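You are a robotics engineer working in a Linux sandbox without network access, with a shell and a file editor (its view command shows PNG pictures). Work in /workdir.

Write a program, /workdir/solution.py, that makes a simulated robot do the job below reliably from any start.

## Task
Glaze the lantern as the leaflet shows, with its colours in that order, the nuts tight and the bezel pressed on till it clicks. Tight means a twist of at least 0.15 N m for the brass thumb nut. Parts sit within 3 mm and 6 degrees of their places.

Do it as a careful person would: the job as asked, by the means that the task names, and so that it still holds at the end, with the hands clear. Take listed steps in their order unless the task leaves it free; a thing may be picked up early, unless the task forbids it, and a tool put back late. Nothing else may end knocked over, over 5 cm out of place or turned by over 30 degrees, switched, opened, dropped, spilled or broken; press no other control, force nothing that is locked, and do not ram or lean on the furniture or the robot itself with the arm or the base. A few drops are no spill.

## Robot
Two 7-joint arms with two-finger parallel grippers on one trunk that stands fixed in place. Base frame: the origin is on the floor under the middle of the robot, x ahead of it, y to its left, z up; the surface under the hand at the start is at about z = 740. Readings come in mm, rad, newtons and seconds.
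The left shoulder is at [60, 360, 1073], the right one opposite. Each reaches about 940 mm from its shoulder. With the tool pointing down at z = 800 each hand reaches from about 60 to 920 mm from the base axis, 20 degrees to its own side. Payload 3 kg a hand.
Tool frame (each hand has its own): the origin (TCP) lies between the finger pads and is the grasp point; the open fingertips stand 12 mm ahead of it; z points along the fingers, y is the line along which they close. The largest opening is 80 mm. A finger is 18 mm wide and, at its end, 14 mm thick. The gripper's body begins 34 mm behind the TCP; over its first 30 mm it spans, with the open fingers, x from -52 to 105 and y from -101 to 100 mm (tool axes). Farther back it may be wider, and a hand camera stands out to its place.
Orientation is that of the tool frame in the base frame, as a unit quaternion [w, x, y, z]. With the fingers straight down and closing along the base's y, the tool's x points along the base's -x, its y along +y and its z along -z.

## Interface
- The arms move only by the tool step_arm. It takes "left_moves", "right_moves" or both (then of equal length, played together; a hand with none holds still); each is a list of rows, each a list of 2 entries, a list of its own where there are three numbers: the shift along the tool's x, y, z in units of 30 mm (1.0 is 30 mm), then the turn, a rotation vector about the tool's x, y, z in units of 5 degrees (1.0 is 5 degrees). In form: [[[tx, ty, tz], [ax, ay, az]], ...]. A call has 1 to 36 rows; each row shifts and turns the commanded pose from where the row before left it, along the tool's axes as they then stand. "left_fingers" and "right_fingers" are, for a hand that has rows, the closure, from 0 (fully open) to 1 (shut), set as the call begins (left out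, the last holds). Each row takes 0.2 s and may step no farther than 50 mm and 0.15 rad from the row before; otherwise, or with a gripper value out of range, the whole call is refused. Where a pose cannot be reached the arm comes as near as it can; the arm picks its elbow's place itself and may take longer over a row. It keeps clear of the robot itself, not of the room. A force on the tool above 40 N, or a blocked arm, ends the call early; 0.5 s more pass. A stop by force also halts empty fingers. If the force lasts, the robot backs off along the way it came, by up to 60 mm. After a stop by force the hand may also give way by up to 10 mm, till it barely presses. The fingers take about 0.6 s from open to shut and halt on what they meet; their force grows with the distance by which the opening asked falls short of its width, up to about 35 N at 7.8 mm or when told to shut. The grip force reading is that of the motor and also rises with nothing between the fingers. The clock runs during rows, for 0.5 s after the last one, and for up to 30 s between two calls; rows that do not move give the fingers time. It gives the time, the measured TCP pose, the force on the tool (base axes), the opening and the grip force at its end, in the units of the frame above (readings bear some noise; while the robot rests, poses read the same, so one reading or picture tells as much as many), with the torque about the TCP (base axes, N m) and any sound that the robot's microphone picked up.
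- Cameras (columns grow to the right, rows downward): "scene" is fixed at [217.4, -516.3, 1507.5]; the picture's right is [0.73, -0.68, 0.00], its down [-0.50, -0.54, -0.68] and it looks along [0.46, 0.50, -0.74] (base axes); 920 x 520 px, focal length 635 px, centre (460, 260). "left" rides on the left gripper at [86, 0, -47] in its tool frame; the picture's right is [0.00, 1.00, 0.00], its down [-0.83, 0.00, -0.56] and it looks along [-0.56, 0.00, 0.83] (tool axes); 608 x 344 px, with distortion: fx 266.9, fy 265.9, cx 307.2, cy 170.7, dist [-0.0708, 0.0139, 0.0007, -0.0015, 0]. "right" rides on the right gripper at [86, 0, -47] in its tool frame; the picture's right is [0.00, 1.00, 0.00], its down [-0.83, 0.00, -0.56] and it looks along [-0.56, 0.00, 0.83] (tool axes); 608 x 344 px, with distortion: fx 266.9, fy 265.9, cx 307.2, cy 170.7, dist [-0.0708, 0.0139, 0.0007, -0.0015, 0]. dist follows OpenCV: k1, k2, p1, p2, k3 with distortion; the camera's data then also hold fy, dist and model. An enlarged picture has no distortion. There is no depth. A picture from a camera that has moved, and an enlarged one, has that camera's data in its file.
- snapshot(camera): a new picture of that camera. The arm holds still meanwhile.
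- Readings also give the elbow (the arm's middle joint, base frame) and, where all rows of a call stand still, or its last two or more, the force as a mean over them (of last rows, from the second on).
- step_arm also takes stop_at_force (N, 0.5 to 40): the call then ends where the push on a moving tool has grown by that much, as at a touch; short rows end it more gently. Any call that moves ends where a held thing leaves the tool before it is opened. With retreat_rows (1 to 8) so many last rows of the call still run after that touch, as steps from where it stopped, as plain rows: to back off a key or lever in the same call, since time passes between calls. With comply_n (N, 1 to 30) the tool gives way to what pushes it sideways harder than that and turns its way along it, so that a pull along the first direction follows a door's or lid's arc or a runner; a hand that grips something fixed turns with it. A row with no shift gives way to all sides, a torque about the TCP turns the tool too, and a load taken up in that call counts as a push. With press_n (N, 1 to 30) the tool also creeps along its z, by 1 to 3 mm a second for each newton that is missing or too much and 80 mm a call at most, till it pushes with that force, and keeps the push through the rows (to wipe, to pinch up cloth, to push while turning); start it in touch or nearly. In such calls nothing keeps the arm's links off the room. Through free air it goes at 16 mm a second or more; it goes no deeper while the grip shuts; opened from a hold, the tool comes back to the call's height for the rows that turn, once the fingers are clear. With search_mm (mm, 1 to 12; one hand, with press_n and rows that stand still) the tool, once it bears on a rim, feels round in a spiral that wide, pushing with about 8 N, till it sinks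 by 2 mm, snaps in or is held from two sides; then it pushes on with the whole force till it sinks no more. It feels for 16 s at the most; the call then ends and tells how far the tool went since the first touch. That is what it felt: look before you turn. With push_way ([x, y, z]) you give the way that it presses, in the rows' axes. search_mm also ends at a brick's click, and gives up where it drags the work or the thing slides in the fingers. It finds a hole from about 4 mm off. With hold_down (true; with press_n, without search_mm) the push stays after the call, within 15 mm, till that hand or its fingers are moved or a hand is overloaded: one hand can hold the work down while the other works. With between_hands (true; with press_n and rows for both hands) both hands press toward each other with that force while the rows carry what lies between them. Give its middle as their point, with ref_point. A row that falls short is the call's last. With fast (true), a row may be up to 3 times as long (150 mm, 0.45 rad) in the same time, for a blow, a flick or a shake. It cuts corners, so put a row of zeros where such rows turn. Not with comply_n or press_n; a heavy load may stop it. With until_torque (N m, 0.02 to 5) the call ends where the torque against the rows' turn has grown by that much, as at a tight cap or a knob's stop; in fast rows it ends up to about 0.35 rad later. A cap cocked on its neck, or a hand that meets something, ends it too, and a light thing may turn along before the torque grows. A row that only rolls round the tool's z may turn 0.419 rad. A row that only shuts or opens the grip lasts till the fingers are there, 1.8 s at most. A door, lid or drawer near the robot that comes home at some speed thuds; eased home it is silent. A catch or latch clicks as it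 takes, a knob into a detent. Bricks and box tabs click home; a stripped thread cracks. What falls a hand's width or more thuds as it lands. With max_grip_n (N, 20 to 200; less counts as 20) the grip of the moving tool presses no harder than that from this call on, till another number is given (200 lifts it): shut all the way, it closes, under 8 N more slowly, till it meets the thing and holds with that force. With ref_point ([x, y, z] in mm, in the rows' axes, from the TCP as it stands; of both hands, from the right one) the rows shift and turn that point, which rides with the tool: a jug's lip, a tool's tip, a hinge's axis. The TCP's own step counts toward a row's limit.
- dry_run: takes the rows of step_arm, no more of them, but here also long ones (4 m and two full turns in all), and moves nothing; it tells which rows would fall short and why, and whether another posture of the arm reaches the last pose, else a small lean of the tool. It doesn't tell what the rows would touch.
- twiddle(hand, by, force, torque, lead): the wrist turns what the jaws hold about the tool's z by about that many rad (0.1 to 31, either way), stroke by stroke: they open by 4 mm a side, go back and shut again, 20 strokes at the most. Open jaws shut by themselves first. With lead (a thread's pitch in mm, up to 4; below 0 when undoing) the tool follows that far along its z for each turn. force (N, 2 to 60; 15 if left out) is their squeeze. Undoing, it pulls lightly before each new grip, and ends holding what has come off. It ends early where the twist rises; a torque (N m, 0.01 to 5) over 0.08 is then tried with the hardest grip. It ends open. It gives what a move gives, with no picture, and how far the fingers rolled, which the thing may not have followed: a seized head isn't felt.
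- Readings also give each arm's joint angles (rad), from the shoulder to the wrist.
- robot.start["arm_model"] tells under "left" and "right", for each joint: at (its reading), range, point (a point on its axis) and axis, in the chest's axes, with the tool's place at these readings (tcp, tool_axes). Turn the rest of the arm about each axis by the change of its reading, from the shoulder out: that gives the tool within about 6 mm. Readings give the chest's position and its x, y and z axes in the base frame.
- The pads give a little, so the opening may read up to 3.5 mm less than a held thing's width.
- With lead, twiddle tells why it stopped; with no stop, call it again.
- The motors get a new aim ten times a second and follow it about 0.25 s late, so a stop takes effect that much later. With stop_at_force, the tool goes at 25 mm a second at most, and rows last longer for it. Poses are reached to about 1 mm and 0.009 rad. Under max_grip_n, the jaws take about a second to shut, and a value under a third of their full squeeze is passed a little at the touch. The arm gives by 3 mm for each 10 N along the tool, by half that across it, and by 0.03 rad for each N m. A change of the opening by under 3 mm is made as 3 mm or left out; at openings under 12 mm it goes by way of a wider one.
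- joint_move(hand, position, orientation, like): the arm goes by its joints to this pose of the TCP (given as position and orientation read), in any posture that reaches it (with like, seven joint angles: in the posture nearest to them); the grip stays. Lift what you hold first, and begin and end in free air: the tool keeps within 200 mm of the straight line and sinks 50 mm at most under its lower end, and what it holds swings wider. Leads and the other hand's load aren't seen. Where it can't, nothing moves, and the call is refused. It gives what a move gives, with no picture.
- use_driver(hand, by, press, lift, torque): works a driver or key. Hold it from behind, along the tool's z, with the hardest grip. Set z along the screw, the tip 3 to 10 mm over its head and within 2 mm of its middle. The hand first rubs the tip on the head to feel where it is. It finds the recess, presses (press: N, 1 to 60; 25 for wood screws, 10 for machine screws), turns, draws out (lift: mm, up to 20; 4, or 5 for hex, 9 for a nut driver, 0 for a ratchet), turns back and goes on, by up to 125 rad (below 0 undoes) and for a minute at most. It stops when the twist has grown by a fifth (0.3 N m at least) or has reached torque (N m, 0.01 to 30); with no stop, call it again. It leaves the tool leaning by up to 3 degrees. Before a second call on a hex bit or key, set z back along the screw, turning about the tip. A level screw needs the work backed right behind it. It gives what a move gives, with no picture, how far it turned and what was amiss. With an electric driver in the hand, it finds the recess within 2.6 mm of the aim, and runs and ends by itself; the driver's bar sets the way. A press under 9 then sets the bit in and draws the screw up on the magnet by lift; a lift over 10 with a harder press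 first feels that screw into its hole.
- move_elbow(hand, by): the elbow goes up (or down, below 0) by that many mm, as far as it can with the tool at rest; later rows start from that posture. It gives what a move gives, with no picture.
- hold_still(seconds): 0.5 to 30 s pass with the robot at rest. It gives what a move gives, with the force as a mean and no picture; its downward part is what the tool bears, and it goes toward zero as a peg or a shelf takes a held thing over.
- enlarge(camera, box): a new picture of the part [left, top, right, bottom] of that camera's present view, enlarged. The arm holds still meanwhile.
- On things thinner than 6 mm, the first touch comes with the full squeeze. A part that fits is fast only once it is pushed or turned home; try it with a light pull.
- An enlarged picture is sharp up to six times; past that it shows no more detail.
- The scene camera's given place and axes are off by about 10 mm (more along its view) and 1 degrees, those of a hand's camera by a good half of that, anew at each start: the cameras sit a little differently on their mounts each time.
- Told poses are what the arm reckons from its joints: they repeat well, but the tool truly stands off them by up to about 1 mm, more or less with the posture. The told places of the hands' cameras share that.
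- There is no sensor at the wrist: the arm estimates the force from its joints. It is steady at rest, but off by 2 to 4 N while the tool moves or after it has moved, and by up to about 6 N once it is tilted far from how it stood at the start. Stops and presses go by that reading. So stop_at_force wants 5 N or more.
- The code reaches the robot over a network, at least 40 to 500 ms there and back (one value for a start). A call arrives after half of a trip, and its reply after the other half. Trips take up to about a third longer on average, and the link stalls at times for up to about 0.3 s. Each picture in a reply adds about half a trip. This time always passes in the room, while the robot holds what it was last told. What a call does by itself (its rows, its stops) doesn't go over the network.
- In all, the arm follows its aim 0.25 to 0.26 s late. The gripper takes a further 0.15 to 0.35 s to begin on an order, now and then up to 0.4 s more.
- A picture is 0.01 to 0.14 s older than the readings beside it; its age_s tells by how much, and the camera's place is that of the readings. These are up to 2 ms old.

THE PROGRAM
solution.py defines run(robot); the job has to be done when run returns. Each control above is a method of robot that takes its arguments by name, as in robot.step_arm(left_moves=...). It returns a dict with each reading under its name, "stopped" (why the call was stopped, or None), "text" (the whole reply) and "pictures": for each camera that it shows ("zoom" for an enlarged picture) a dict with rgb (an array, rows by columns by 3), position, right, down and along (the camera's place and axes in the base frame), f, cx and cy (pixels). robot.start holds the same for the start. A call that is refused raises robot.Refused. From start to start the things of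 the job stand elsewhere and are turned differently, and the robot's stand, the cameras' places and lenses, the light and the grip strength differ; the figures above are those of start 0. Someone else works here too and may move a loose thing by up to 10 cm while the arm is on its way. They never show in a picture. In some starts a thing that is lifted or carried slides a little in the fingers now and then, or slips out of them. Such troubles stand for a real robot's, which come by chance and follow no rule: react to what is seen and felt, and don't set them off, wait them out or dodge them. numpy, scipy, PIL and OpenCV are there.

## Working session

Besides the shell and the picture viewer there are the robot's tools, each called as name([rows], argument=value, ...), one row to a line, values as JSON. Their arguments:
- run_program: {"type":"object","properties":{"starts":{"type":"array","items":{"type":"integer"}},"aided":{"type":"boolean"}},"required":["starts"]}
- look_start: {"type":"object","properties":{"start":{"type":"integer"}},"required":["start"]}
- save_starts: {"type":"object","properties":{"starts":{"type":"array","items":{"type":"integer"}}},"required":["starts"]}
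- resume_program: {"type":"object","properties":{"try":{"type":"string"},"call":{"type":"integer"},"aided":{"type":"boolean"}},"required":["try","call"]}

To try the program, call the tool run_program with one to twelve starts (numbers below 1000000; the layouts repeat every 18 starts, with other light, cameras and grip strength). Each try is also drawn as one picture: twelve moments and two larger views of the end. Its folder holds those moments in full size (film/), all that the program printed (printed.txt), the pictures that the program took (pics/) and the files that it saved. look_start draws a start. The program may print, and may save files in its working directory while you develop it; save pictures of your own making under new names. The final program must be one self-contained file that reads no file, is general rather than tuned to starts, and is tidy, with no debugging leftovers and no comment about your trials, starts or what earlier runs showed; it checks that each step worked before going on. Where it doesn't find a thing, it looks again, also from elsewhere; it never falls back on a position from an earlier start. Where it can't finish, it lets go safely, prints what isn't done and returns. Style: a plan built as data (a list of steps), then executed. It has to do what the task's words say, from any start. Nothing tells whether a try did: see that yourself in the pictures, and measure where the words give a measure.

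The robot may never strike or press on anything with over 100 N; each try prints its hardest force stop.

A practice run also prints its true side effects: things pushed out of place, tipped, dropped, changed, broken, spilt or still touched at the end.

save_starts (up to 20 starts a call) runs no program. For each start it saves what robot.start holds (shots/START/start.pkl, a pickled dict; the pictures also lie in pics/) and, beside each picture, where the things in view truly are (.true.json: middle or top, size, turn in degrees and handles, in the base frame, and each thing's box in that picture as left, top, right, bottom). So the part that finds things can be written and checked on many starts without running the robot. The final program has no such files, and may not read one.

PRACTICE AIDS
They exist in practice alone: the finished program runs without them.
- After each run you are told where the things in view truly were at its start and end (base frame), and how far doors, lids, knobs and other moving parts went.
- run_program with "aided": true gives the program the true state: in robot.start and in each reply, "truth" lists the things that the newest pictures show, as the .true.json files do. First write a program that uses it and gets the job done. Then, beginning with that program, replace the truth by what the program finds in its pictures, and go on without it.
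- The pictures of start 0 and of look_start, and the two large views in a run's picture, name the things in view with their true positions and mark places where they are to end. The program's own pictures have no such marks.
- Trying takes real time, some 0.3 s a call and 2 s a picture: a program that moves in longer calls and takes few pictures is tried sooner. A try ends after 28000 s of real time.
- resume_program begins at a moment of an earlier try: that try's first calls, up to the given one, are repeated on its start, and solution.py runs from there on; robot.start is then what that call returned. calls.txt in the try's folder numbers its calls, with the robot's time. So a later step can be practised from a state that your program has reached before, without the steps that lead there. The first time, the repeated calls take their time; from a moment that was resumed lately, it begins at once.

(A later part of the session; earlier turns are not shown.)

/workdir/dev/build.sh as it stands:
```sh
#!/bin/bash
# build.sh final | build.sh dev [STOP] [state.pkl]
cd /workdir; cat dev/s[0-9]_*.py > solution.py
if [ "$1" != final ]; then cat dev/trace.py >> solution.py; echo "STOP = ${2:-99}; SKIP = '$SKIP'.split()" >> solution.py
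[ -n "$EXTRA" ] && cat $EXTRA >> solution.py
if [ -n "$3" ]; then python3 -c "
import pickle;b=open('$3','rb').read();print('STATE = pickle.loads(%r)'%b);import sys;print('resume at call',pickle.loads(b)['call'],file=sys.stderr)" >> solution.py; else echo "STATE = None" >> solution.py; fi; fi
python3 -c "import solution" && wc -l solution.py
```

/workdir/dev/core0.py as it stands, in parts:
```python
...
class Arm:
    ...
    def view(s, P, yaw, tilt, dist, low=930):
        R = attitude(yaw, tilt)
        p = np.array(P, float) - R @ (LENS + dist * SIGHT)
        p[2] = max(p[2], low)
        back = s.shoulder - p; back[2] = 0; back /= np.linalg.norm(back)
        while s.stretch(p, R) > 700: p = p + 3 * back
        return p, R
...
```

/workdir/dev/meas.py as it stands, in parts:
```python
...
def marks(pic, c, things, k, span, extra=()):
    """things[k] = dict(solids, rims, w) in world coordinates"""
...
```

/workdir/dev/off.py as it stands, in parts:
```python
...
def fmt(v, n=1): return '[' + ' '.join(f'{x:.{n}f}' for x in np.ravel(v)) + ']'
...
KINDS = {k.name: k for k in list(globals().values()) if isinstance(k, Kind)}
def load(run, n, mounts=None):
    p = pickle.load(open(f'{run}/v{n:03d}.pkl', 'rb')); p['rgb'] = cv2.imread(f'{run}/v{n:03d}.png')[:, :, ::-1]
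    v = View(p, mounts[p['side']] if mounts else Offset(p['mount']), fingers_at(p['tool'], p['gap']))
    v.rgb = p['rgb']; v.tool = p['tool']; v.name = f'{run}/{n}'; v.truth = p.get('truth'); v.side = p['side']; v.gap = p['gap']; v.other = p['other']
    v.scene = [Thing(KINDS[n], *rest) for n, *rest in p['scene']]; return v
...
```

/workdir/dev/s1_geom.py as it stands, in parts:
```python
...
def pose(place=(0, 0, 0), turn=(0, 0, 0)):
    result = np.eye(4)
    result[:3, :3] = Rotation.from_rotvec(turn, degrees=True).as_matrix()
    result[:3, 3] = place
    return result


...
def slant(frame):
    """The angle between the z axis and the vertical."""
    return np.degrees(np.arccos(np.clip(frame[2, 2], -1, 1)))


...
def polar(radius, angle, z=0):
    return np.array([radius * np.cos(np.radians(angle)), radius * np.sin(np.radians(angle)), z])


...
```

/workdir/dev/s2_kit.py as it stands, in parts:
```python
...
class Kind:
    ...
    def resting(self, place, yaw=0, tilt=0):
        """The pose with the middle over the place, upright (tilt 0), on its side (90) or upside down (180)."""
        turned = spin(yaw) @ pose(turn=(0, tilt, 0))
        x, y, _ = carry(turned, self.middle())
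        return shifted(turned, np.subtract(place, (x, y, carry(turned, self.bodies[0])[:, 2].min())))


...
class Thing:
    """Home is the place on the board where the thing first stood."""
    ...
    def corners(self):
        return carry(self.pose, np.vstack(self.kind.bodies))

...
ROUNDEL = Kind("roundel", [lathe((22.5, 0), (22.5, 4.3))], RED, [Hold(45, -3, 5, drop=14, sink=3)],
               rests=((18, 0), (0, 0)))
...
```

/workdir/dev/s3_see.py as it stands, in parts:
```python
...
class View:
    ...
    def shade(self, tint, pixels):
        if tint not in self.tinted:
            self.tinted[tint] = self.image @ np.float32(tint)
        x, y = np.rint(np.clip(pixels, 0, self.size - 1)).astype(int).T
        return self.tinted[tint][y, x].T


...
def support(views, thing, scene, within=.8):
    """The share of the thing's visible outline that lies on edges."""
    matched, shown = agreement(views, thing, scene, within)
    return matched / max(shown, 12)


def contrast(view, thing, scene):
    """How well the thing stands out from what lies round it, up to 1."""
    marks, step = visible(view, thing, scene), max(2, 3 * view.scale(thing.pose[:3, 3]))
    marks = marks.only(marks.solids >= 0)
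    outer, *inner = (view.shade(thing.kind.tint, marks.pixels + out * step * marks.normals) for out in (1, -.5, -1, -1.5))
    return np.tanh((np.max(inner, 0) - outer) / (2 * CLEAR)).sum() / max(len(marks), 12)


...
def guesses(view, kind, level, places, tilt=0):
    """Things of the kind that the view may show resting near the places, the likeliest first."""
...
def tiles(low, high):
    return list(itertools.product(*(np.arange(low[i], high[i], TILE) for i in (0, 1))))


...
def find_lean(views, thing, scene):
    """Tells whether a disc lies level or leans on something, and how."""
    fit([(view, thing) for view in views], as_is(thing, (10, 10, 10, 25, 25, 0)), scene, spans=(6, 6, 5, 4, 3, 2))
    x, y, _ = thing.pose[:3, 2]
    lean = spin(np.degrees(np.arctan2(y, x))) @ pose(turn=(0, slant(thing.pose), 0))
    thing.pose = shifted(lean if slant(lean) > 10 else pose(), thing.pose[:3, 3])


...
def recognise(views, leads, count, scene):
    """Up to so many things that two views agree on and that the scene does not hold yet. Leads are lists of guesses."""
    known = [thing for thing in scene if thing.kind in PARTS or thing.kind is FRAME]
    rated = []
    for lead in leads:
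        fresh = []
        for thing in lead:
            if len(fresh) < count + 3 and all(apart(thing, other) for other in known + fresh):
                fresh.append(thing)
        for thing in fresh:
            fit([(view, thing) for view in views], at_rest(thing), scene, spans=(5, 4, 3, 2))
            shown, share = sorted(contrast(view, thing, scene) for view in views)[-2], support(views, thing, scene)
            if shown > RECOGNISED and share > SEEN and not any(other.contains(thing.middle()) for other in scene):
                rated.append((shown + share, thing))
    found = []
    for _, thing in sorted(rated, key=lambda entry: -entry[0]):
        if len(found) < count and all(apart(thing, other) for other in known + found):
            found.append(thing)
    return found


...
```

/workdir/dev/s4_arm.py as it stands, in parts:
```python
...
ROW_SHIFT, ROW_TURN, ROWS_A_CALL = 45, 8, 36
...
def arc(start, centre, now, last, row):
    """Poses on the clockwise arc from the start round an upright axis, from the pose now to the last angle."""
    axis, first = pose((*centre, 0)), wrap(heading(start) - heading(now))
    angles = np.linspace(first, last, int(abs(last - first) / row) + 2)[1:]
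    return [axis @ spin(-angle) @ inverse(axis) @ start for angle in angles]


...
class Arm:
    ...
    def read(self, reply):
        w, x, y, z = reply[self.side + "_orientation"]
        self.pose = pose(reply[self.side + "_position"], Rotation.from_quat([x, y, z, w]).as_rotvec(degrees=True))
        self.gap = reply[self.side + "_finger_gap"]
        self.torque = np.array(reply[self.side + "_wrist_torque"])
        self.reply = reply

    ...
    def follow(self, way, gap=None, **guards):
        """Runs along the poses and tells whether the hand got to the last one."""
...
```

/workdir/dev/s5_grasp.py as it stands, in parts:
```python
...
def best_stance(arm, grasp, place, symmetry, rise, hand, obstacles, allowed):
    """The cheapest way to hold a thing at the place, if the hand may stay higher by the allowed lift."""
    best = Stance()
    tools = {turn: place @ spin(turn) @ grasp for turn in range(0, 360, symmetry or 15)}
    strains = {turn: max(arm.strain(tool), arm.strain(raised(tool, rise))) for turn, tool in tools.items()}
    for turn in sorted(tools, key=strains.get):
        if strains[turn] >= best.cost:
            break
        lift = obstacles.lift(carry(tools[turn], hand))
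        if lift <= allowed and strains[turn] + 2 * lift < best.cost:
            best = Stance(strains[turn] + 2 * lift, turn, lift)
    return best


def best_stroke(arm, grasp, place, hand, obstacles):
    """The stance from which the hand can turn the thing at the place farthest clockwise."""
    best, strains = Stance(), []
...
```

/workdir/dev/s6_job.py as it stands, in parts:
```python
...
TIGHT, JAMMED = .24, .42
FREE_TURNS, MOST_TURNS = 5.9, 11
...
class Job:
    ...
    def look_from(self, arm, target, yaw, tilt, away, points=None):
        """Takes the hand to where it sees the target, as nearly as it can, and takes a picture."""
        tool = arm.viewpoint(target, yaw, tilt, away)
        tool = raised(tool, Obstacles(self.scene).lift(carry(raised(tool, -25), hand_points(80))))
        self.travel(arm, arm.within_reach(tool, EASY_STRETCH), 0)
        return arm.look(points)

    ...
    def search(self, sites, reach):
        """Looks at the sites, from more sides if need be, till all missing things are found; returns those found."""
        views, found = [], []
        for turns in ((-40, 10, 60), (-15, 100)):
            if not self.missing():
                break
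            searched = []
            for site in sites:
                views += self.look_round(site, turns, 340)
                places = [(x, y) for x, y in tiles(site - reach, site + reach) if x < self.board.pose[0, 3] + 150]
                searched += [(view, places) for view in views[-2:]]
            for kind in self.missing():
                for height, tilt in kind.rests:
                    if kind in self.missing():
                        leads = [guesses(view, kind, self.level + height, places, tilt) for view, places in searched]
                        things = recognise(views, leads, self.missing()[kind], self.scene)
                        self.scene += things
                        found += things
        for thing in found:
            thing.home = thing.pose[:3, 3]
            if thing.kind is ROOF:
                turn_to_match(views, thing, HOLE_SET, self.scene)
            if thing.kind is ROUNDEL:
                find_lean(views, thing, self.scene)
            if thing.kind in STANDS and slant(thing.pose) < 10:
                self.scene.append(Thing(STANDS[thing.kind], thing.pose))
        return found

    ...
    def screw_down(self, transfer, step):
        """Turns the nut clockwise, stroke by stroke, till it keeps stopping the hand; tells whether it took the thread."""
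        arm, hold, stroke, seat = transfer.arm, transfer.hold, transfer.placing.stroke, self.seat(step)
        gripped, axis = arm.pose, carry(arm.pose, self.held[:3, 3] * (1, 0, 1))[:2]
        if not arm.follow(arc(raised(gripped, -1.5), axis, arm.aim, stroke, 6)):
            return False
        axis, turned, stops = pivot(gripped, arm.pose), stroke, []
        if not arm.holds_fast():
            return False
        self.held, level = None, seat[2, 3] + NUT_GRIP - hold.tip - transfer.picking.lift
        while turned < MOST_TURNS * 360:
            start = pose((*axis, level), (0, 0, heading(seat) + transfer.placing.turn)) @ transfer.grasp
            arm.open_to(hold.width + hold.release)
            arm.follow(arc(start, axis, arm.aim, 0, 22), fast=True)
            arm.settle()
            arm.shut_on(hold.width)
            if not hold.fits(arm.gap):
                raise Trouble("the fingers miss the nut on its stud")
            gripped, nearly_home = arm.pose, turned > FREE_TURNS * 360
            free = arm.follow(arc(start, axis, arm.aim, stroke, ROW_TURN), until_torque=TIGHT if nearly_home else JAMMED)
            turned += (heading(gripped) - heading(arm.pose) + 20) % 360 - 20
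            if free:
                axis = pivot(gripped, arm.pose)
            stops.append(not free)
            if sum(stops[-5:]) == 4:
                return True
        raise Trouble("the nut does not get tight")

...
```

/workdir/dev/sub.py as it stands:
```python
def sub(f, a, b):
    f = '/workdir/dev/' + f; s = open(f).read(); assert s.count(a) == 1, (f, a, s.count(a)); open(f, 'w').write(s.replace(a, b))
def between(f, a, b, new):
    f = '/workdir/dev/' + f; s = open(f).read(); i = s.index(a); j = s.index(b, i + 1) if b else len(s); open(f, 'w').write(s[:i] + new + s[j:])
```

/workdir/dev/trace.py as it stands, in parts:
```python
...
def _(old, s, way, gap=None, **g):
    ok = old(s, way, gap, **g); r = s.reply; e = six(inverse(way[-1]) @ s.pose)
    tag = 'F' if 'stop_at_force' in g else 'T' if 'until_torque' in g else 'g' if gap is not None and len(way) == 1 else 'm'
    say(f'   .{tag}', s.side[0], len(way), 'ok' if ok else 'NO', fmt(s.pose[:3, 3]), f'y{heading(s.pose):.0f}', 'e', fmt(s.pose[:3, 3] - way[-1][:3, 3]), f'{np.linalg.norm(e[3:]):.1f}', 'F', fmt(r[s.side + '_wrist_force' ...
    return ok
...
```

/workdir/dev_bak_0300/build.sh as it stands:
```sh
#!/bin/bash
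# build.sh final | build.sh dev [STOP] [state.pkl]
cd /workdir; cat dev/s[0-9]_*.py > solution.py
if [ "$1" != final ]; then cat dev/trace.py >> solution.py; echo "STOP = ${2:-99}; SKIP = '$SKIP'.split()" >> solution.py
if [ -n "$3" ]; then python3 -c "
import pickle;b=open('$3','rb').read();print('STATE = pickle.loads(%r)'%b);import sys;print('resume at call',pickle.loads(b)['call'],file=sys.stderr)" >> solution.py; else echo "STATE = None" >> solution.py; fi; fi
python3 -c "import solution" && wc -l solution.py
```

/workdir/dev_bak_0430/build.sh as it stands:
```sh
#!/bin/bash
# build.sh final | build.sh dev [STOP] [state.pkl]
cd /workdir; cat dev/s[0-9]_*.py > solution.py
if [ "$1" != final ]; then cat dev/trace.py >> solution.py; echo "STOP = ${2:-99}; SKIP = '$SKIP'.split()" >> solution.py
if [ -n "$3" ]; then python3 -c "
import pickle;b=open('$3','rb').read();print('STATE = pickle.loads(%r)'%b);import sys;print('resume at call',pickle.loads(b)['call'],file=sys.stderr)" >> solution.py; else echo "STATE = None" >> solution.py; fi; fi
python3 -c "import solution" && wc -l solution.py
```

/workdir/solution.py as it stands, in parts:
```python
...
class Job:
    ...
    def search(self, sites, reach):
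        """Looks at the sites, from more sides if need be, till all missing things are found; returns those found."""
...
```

```bash
cd /workdir; sed -n 34,52p runs/023_start164/log.txt | sed -e 's/  */ /g' | cut -c1-230; grep -l "passed its limit" runs/0{18,19,20,21,22}_*/log.txt; grep -h "passed its limit" runs/0{18,19,20,21,22}_*/log.txt | sed -e 's/  */ /g' | cut -c1-200; echo; for f in runs/02[0-3]_*/log.txt; do awk '/== .* roof/{p=1; h=$0} p&&/ \.g /{print FILENAME, substr(h,6,60); print $0; exit}' $f | sed -e 's/  */ /g' -e 's/runs.//' -e 's/.log.txt//' -e 's/ j .*//' | tr '\n' ' ' | cut -c1-170; echo; done
```

```text
 68 found nut wall 152 [-148 -57]-0/0.97/0.43 [-147 -2]-0/0.97/0.36 [-148 53]0/0.89/0.39
 68 found chimney wall 155 [71 279]0/0.91/0.37
 68 sup holes [12, 13, 14, 15, 16, 17] 0.77
 68 sup holes [12, 13, 14, 15, 16, 17] 0.03
 68 == 0 roof -0 right cost 0 w51 tilt 0 drop 0.0 stroke 0 from [29 -244] call 38 wall 155
 100 .m r 8 ok [799.7 -393.6 866.7] y60 e [0.3 -0.1 0.4] 0.1 F [1 0 -2] Tz 0.10 Tt 0.10 gap 68.8 j [-0.1 0.8 0.1] 
 100 sup roof [18] 0.82
 101 .m r 2 ok [799.6 -394.5 818.8] y60 e [1.0 -0.3 0.6] 0.1 F [0 -3 2] Tz 0.12 Tt 0.12 gap 68.8 j [-0.1 0.9 0.1] 
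 103 .F r 5 ok [798.5 -394.0 796.4] y60 e [-0.1 0.2 0.2] 0.1 F [1 -0 -3] Tz 0.19 Tt 0.19 gap 68.8 j [-0.1 1.0 0.1] 
 104 .g r 1 NO [798.4 -393.7 796.5] y60 e [-0.2 0.5 0.3] 0.3 F [4 -2 -3] Tz 0.07 Tt 0.07 gap 51.2 j [-0.1 1.0 0.1] row 1 (right hand): the force on the tool passed its limit at 40 N (the reading
 105 .m r 3 ok [798.1 -393.4 816.2] y60 e [-0.3 0.3 -0.3] 0.0 F [0 -1 -6] Tz 0.12 Tt 0.12 gap 51.2 j [-0.1 0.9 0.1] 
 105 pick d [-0.8 -0.7 -0.1 -0.0 -0.0 -0.0] true-est [-0.6 -0.8 1.1]
 108 .m r 12 ok [770.0 -149.5 936.3] y61 e [-1.1 0.2 -0.8] 0.2 F [-0 -0 -6] Tz 0.06 Tt 0.06 gap 51.2 j [0.2 0.8 0.2] 
 111 .m l 14 ok [632.8 87.9 1045.2] y-60 e [-1.7 -0.5 -0.4] 0.4 F [-1 0 0] Tz 0.16 Tt 0.13 gap 0.0 j [0.7 0.1 -0.3] 
 111 sup roof [20, 19] 0.65
 111 sup roof [20, 19] 0.64
 111 sup roof [20, 19] 0.52
 111 hover v20 sup 0.52 d [0.0 -0.2 1.3 0.5 0.2 0.7] base d [0.4 -0.3 0.2 -0.0] at [771.2 -150.2 759.2 0.5] true-est [-0.8 -0.9 1.0]
 113 .m r 1 ok [771.6 -149.3 927.0] y60 e [0.3 0.2 1.0] 0.2 F [1 -2 -5] Tz 0.11 Tt 0.11 gap 51.2 j [0.2 0.8 0.2] 
runs/018_start5/log.txt
runs/019_start27/log.txt
runs/019_start32/log.txt
runs/020_start115/log.txt
runs/020_start123/log.txt
runs/022_start173/log.txt
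1035 .m r 6 NO [711.6 -166.9 893.2] y-60 e [-4.1 -12.2 -2.7] 104.1 F [1 1 1] Tz 0.03 gap 27.0 j [0.7 0.6 -0.4] row 3 (right hand): the force on the tool passed its limit at 40 N (the reading
 232 .F r 5 NO [830.7 -65.5 905.0] y70 e [-0.0 0.3 4.7] 0.5 F [1 3 -1] Tz -0.07 gap 20.5 j [0.3 1.0 0.0] row 3 (right hand): the force on the tool passed its limit at 40 N (the reading
 475 .m r 20 NO [704.8 -15.3 902.5] y-159 e [-3.5 -4.7 0.2] 95.7 F [-3 -4 1] Tz 0.05 gap 21.1 j [0.3 0.7 0.1] row 5 (right hand): the force on the tool passed its limit at 40 N (the reading
 554 .T r 19 NO [704.8 8.0 904.1] y142 e [-5.0 10.4 2.0] 36.8 F [-1 -2 1] Tz 0.08 gap 20.1 j [-0.0 1.0 1.0] row 16 (right hand): the force on the tool passed its limit at 40 N (the readin
 684 .m r 6 NO [707.2 -7.7 902.6] y-126 e [-1.8 -1.8 0.5] 14.2 F [-2 1 1] Tz 0.20 gap 26.9 j [-0.4 1.1 0.9] row 6 (right hand): the force on the tool passed its limit at 40 N (the reading
 766 .m r 6 NO [711.0 -6.6 902.2] y-134 e [-0.8 -5.4 0.1] 6.4 F [1 0 1] Tz 0.17 gap 27.2 j [-0.2 0.9 0.7] row 6 (right hand): the force on the tool passed its limit at 40 N (the reading
 836 .m l 3 NO [606.7 45.5 780.4] y-120 e [2.0 -0.3 -16.2] 0.4 F [5 -0 -2] Tz 0.00 gap 20.7 j [0.6 0.8 0.1] row 3 (left hand): the force on the tool passed its limit at 40 N (the readings
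 899 .m r 3 NO [604.6 42.3 780.8] y-136 e [1.9 -3.7 -15.8] 0.8 F [2 -1 -2] Tz -0.04 gap 20.4 j [0.7 0.8 -0.2] row 3 (right hand): the force on the tool passed its limit at 40 N (the reading
1338 .m l 5 NO [768.7 -100.5 909.9] y-32 e [-0.6 0.8 -77.5] 1.0 F [-1 -1 4] Tz 0.00 Tt 0.01 gap 67.3 j [0.8 1.0 -0.3] row 2 (left hand): the force on the tool passed its limit at 40 N (the readings
1320 .F l 14 NO [769.3 -150.5 916.2] y-30 e [0.2 0.3 11.6] 0.4 F [-4 4 -1] Tz 0.14 Tt 0.16 gap 58.0 j [0.9 1.1 -0.4] row 9 (left hand): the force on the tool passed its limit at 40 N (the readings
 204 .m l 5 NO [743.3 136.7 820.7] y165 e [15.3 -0.8 25.0] 3.9 F [5 0 3] Tz -0.06 Tt -0.09 gap 43.5 j [0.5 0.8 -0.3] row 5 (left hand): the force on the tool passed its limit at 46 N (the readings


020_start110 == 14 roof -0 right cost 0 w51 tilt 0 drop 0.0 stroke 0 from  585 .g r 1 ok [796.8 -394.9 797.5] y60 e [-0.6 -0.5 -1.0] 0.1 F [0 0 1] Tz -0.09 Tt -0.09 gap 5

020_start112 == 14 roof -0 right cost 0 w51 tilt 0 drop 0.0 stroke 0 from  526 .g r 1 ok [797.5 -345.1 797.6] y60 e [-0.7 0.1 -0.1] 0.3 F [-4 -0 8] Tz 0.04 Tt 0.04 gap 51

020_start115 == 14 roof -0 right cost 0 w51 tilt 0 drop 0.0 stroke 0 from  479 .g r 1 ok [797.1 -343.7 797.3] y60 e [-0.2 0.1 -0.0] 0.1 F [-1 -1 -0] Tz -0.04 Tt -0.04 gap

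020_start118 == 14 roof -0 right cost 0 w51 tilt 0 drop 0.0 stroke 0 from  534 .g r 1 ok [798.2 -442.8 796.5] y45 e [-0.6 -0.3 -0.3] 0.2 F [-3 1 -1] Tz -0.18 Tt -0.18 gap

020_start119 == 14 roof -0 right cost 0 w51 tilt 0 drop 0.0 stroke 0 from  470 .g r 1 ok [797.9 -294.8 798.1] y60 e [-0.8 -0.0 -0.3] 0.1 F [-1 -2 -1] Tz -0.01 Tt -0.01 ga


020_start122 == 14 roof -0 right cost 0 w51 tilt 0 drop 0.0 stroke 0 from  648 .g r 1 ok [798.1 -296.3 797.2] y60 e [0.0 0.2 0.2] 0.3 F [0 1 -0] Tz -0.09 Tt -0.09 gap 51.

020_start123 == 14 roof -0 right cost 0 w51 tilt 0 drop 0.0 stroke 0 from  499 .g r 1 ok [797.9 -393.9 798.3] y60 e [-0.1 0.4 0.5] 0.2 F [-0 -2 2] Tz 0.01 Tt 0.01 gap 51.


020_start125 == 14 roof -0 right cost 0 w51 tilt 0 drop 0.0 stroke 0 from  469 .g r 1 ok [799.1 -294.8 796.5] y61 e [0.5 0.4 -0.6] 0.3 F [0 -1 2] Tz 0.02 Tt 0.02 gap 51.4

020_start139 == 14 roof -0 right cost 2 w51 tilt 5 drop 0.0 stroke 0 from  544 .g r 1 ok [846.1 -294.8 798.1] y45 e [-0.6 0.2 0.2] 0.1 F [-1 1 1] Tz 0.05 Tt 0.05 gap 51.8

021_start144 == 2 roof -0 right cost 0 w51 tilt 0 drop 0.0 stroke 0 from   249 .g r 1 ok [796.2 -344.7 796.9] y60 e [-0.4 0.5 -0.2] 0.2 F [-2 -0 1] Tz 0.08 Tt 0.08 gap 51

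021_start146 == 2 roof -0 right cost 0 w51 tilt 0 drop 0.0 stroke 0 from   213 .g r 1 ok [797.0 -394.1 797.3] y45 e [-0.3 -0.3 0.1] 0.1 F [-1 2 -1] Tz -0.01 Tt -0.01 gap 

021_start147 == 2 roof -0 right cost 0 w51 tilt 0 drop 0.0 stroke 0 from   265 .g r 1 ok [797.4 -394.1 797.3] y60 e [-0.2 0.6 0.1] 0.2 F [1 -2 1] Tz 0.11 Tt 0.11 gap 51.2

021_start149 == 2 roof -0 right cost 0 w51 tilt 0 drop 0.0 stroke 0 from   282 .g r 1 ok [797.8 -444.4 799.4] y45 e [0.1 0.1 0.4] 0.3 F [-5 1 4] Tz 0.07 Tt 0.07 gap 51.8 

021_start152 == 2 roof -0 right cost 0 w51 tilt 0 drop 0.0 stroke 0 from   266 .g r 1 ok [797.7 -495.2 797.0] y45 e [-0.4 -0.1 -0.7] 0.5 F [-2 1 -0] Tz -0.06 Tt -0.06 gap

021_start155 == 2 roof -0 right cost 0 w51 tilt 0 drop 0.0 stroke 0 from   245 .g r 1 ok [798.6 -293.5 796.9] y60 e [0.4 0.3 -0.4] 0.4 F [-4 0 3] Tz -0.13 Tt -0.13 gap 51

022_start162 == 0 roof -0 right cost 0 w51 tilt 0 drop 0.0 stroke 0 from   112 .g r 1 ok [798.1 -344.1 796.2] y60 e [0.3 -0.2 -0.1] 0.1 F [-1 0 1] Tz 0.16 Tt 0.16 gap 51.

022_start164 == 0 roof -0 right cost 0 w51 tilt 0 drop 0.0 stroke 0 from   106 .g r 1 ok [798.5 -393.9 797.9] y60 e [0.2 0.4 1.2] 0.3 F [-4 -2 -2] Tz -0.02 Tt -0.02 gap 5

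022_start167 == 0 roof -0 right cost 0 w51 tilt 0 drop 0.0 stroke 0 from   113 .g r 1 ok [797.2 -445.6 797.3] y45 e [-0.7 -0.6 -1.2] 0.2 F [-2 -1 0] Tz -0.05 Tt -0.05 gap

022_start170 == 0 roof -0 right cost 0 w51 tilt 0 drop 0.0 stroke 0 from   119 .g r 1 ok [797.4 -493.9 797.6] y45 e [-0.5 0.3 -0.5] 0.2 F [0 -0 0] Tz 0.15 Tt 0.15 gap 51.

022_start173 == 0 roof -0 right cost 0 w51 tilt 0 drop 0.0 stroke 0 from   125 .g r 1 ok [796.3 -294.4 796.9] y60 e [-1.5 -0.2 -0.4] 0.4 F [-1 0 1] Tz -0.03 Tt -0.03 gap 

022_start175 == 0 roof -0 right cost 2 w51 tilt 5 drop 0.0 stroke 0 from   177 .g r 1 ok [848.4 -294.2 798.3] y30 e [-0.2 0.1 0.1] 0.3 F [-3 0 2] Tz 0.27 Tt 0.23 gap 51.2

023_start164 == 0 roof -0 right cost 0 w51 tilt 0 drop 0.0 stroke 0 from   104 .g r 1 NO [798.4 -393.7 796.5] y60 e [-0.2 0.5 0.3] 0.3 F [4 -2 -3] Tz 0.07 Tt 0.07 gap 51.

023_start170 == 0 roof -0 right cost 0 w51 tilt 0 drop 0.0 stroke 0 from   136 .g r 1 ok [796.8 -494.2 798.8] y45 e [-0.7 0.1 0.3] 0.1 F [2 -1 -1] Tz 0.14 Tt 0.14 gap 51.

023_start175 == 0 roof -0 right cost 2 w51 tilt 5 drop 0.0 stroke 0 from   177 .g r 1 ok [848.2 -294.0 798.0] y30 e [0.0 0.6 -0.6] 0.2 F [-2 0 0] Tz -0.16 Tt -0.12 gap 51
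```

```bash
cd /workdir; python3 - <<'EOF'
exec(open('dev/sub.py').read())
sub('s6_job.py', '''            if thing.kind is ROUNDEL:
                find_lean(views, thing, self.scene)
''', '')
sub('s3_see.py', '''            shown, share = sorted(''', '''            if thing.kind is ROUNDEL:
                find_lean(views, thing, scene)
            shown, share = sorted(''')
EOF
cat > dev/t8.py <<'EOF'
exec(open('dev/off.py').read())
def test(run, ns, site=None):
    vs = [load(run, n) for n in ns]; scene = [t for t in vs[-1].scene if t.kind is not ROUNDEL]; F = scene[0].pose[:3, 3]
    if site is None:
        st = pickle.load(open(run + '/state00.pkl', 'rb')); scene = [Thing(KINDS[k], *rest) for k, *rest in st['scene']][:2]; scene[0].pose = vs[-1].scene[0].pose
    t0 = time.time()
    for h in (18, 0):
        leads = [guesses(v, ROUNDEL, F[2] + h, tiles(F - (270, 20, 0), F + (150, 420, 0))) for v in vs[1:3]]
        found = recognise(vs, leads, 3, scene)
        print(run, h, f't{time.time() - t0:.1f}', *[f'{fmt(t.pose[:3, 3] - F)} {slant(t.pose):.0f} c{sorted(contrast(v, t, scene) for v in vs)[-2]:.2f} s{support(vs, t, scene):.2f}' for t in found])
        if found: break
for run in sorted(glob.glob('runs/02[0]_start*')): test(run, range(12, 18))
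n = len(glob.glob('runs/023_start175/v*.png'))
import re
last = int(re.findall(r'sup roundel \[(\d+)\]', open('runs/023_start175/log.txt').read())[0])
test('runs/023_start175', range(last + 1, last + 4), 1)
test('runs/021_start155', (107, 108, 109), 1); test('runs/021_start146', (137, 138, 139), 1); test('runs/021_start152', (128, 129, 130), 1)
EOF
python3 dev/t8.py
```

```text
runs/020_start109 18 t2.5 [-21.4 200.7 19.1] 0 c1.00 s0.70
runs/020_start110 18 t2.2 [-18.5 199.3 18.4] 0 c1.00 s0.68
runs/020_start112 18 t2.3 [-20.1 200.9 19.9] 0 c1.00 s0.69
runs/020_start115 18 t2.1 [-20.1 200.0 18.6] 0 c1.00 s0.65
runs/020_start118 18 t2.6 [-19.5 199.0 18.0] 0 c1.00 s0.65
runs/020_start119 18 t2.6 [-19.3 200.3 18.8] 0 c1.00 s0.61
runs/020_start121 18 t1.9 [-20.6 200.4 18.6] 0 c1.00 s0.69
runs/020_start122 18 t1.7 [-20.5 201.3 18.6] 0 c1.00 s0.83
runs/020_start123 18 t1.6 [-19.4 199.6 18.5] 0 c1.00 s0.77
runs/020_start124 18 t2.6 [-21.3 200.8 19.0] 0 c1.00 s0.68
runs/020_start125 18 t2.6 [-20.6 201.2 19.8] 0 c1.00 s0.71
runs/020_start139 18 t2.6 [-19.6 200.7 18.1] 0 c1.00 s0.66
runs/023_start175 18 t2.6 [23.1 200.9 15.1] 36 c0.99 s0.76
runs/021_start155 18 t2.9 [-13.0 219.8 13.4] 34 c1.00 s0.82
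runs/021_start146 18 t2.9 [27.2 217.0 1.4] 0 c1.00 s0.78
runs/021_start152 18 t3.1 [7.8 160.5 1.5] 0 c1.00 s0.78
```

```bash
cd /workdir; awk 'length>120{print FILENAME": "FNR": "$0}' dev/s[0-9]_*.py; dev/build.sh final; python3 -m pyflakes solution.py 2>&1 | head; python3 - <<'EOF'
import re, ast, collections
src = open('/workdir/solution.py').read(); t = ast.parse(src)
names = collections.Counter(re.findall(r'[A-Za-z_]\w*', src))
print([n for n, c in names.items() if c == 1 and (n.isupper() or re.search(r'(def|class) ' + n + r'\b', src) or re.search(r'self\.' + n + r'\b.* = ', src))])
print(re.findall(r'.*self\.torque.*', src))
EOF
```

```text
dev/s3_see.py: 163:     outer, *inner = (view.shade(thing.kind.tint, marks.pixels + out * step * marks.normals) for out in (1, -.5, -1, -1.5))
dev/s5_grasp.py: 167:     goals = [(.3 * lean, thing.kind.resting(thing.home, yaw, tilt + lean)) for lean in leans for yaw in range(0, 360, 30)]
dev/s6_job.py: 99:                 views.append(self.look_from(arm, middle + polar(aside, yaw + 90), yaw, tilt, away, self.frame.corners()))
dev/s6_job.py: 239:         """A transfer to the seat or, where things have toppled or lie awkwardly, one that helps to stand one at home."""
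dev/s6_job.py: 284:         """Holds the thing over its seat, measures both, and lowers it. Where it catches, it is lifted and tried anew."""
dev/s6_job.py: 379:         """Turns the nut clockwise, stroke by stroke, till it keeps stopping the hand; tells whether it took the thread."""
dev/s6_job.py: 397:             free = arm.follow(arc(start, axis, arm.aim, stroke, ROW_TURN), until_torque=TIGHT if nearly_home else JAMMED)
1441 solution.py
python3.13: No module named pyflakes
['__post_init__', '__len__', 'torque']
['        self.torque = np.array(reply[self.side + "_wrist_torque"])']
```

```bash
cd /workdir; python3 - <<'EOF'
exec(open('dev/sub.py').read())
sub('s3_see.py', '''    outer, *inner = (view.shade(thing.kind.tint, marks.pixels + out * step * marks.normals) for out in (1, -.5, -1, -1.5))
''', '''    outer, *inner = (view.shade(thing.kind.tint, marks.pixels + out * step * marks.normals)
                     for out in (1, -.5, -1, -1.5))
''')
sub('s5_grasp.py', '''    goals = [(.3 * lean, thing.kind.resting(thing.home, yaw, tilt + lean)) for lean in leans for yaw in range(0, 360, 30)]
''', '''    goals = [(.3 * lean, thing.kind.resting(thing.home, yaw, tilt + lean))
             for lean in leans for yaw in range(0, 360, 30)]
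''')
sub('s5_grasp.py', '''    return best



def any''', '''    return best


def any''')
sub('s6_job.py', '''                views.append(self.look_from(arm, middle + polar(aside, yaw + 90), yaw, tilt, away, self.frame.corners()))
''', '''                target = middle + polar(aside, yaw + 90)
                views.append(self.look_from(arm, target, yaw, tilt, away, self.frame.corners()))
''')
sub('s6_job.py', '''"""A transfer to the seat or, where things have toppled or lie awkwardly, one that helps to stand one at home."""''',
 '''"""A transfer to the seat or, where things have toppled or lie awkwardly, one toward a thing's home."""''')
sub('s6_job.py', '''"""Holds the thing over its seat, measures both, and lowers it. Where it catches, it is lifted and tried anew."""''',
 '''"""Holds the thing over its seat, measures both, and lowers it. If it catches, it is lifted and tried anew."""''')
sub('s6_job.py', '''"""Turns the nut clockwise, stroke by stroke, till it keeps stopping the hand; tells whether it took the thread."""''',
 '''"""Turns the nut, stroke by stroke, till it keeps stopping the hand; tells whether it took the thread."""''')
sub('s6_job.py', '''            gripped, nearly_home = arm.pose, turned > FREE_TURNS * 360
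            free = arm.follow(arc(start, axis, arm.aim, stroke, ROW_TURN), until_torque=TIGHT if nearly_home else JAMMED)
''', '''            gripped, limit = arm.pose, TIGHT if turned > FREE_TURNS * 360 else JAMMED
            free = arm.follow(arc(start, axis, arm.aim, stroke, ROW_TURN), until_torque=limit)
''')
sub('s4_arm.py', '''        self.torque = np.array(reply[self.side + "_wrist_torque"])
''', '')
sub('trace.py', '''    ok = old(s, way, gap, **g); r = s.reply;''', '''    ok = old(s, way, gap, **g); r = s.reply; s.torque = np.array(r[s.side + '_wrist_torque']);''')
EOF
head -3 dev/s6_job.py | cat -A | head -3; tail -2 dev/s5_grasp.py; dev/build.sh dev; rm -rf dev_bak_0540; cp -r dev dev_bak_0540
```

```text
$
$
# ---------------------------------------------------------------- the job$
        goals += [(onward.cost, goal)] if onward else []
    return ways_to(arms, thing, goals, obstacles)
1565 solution.py
```

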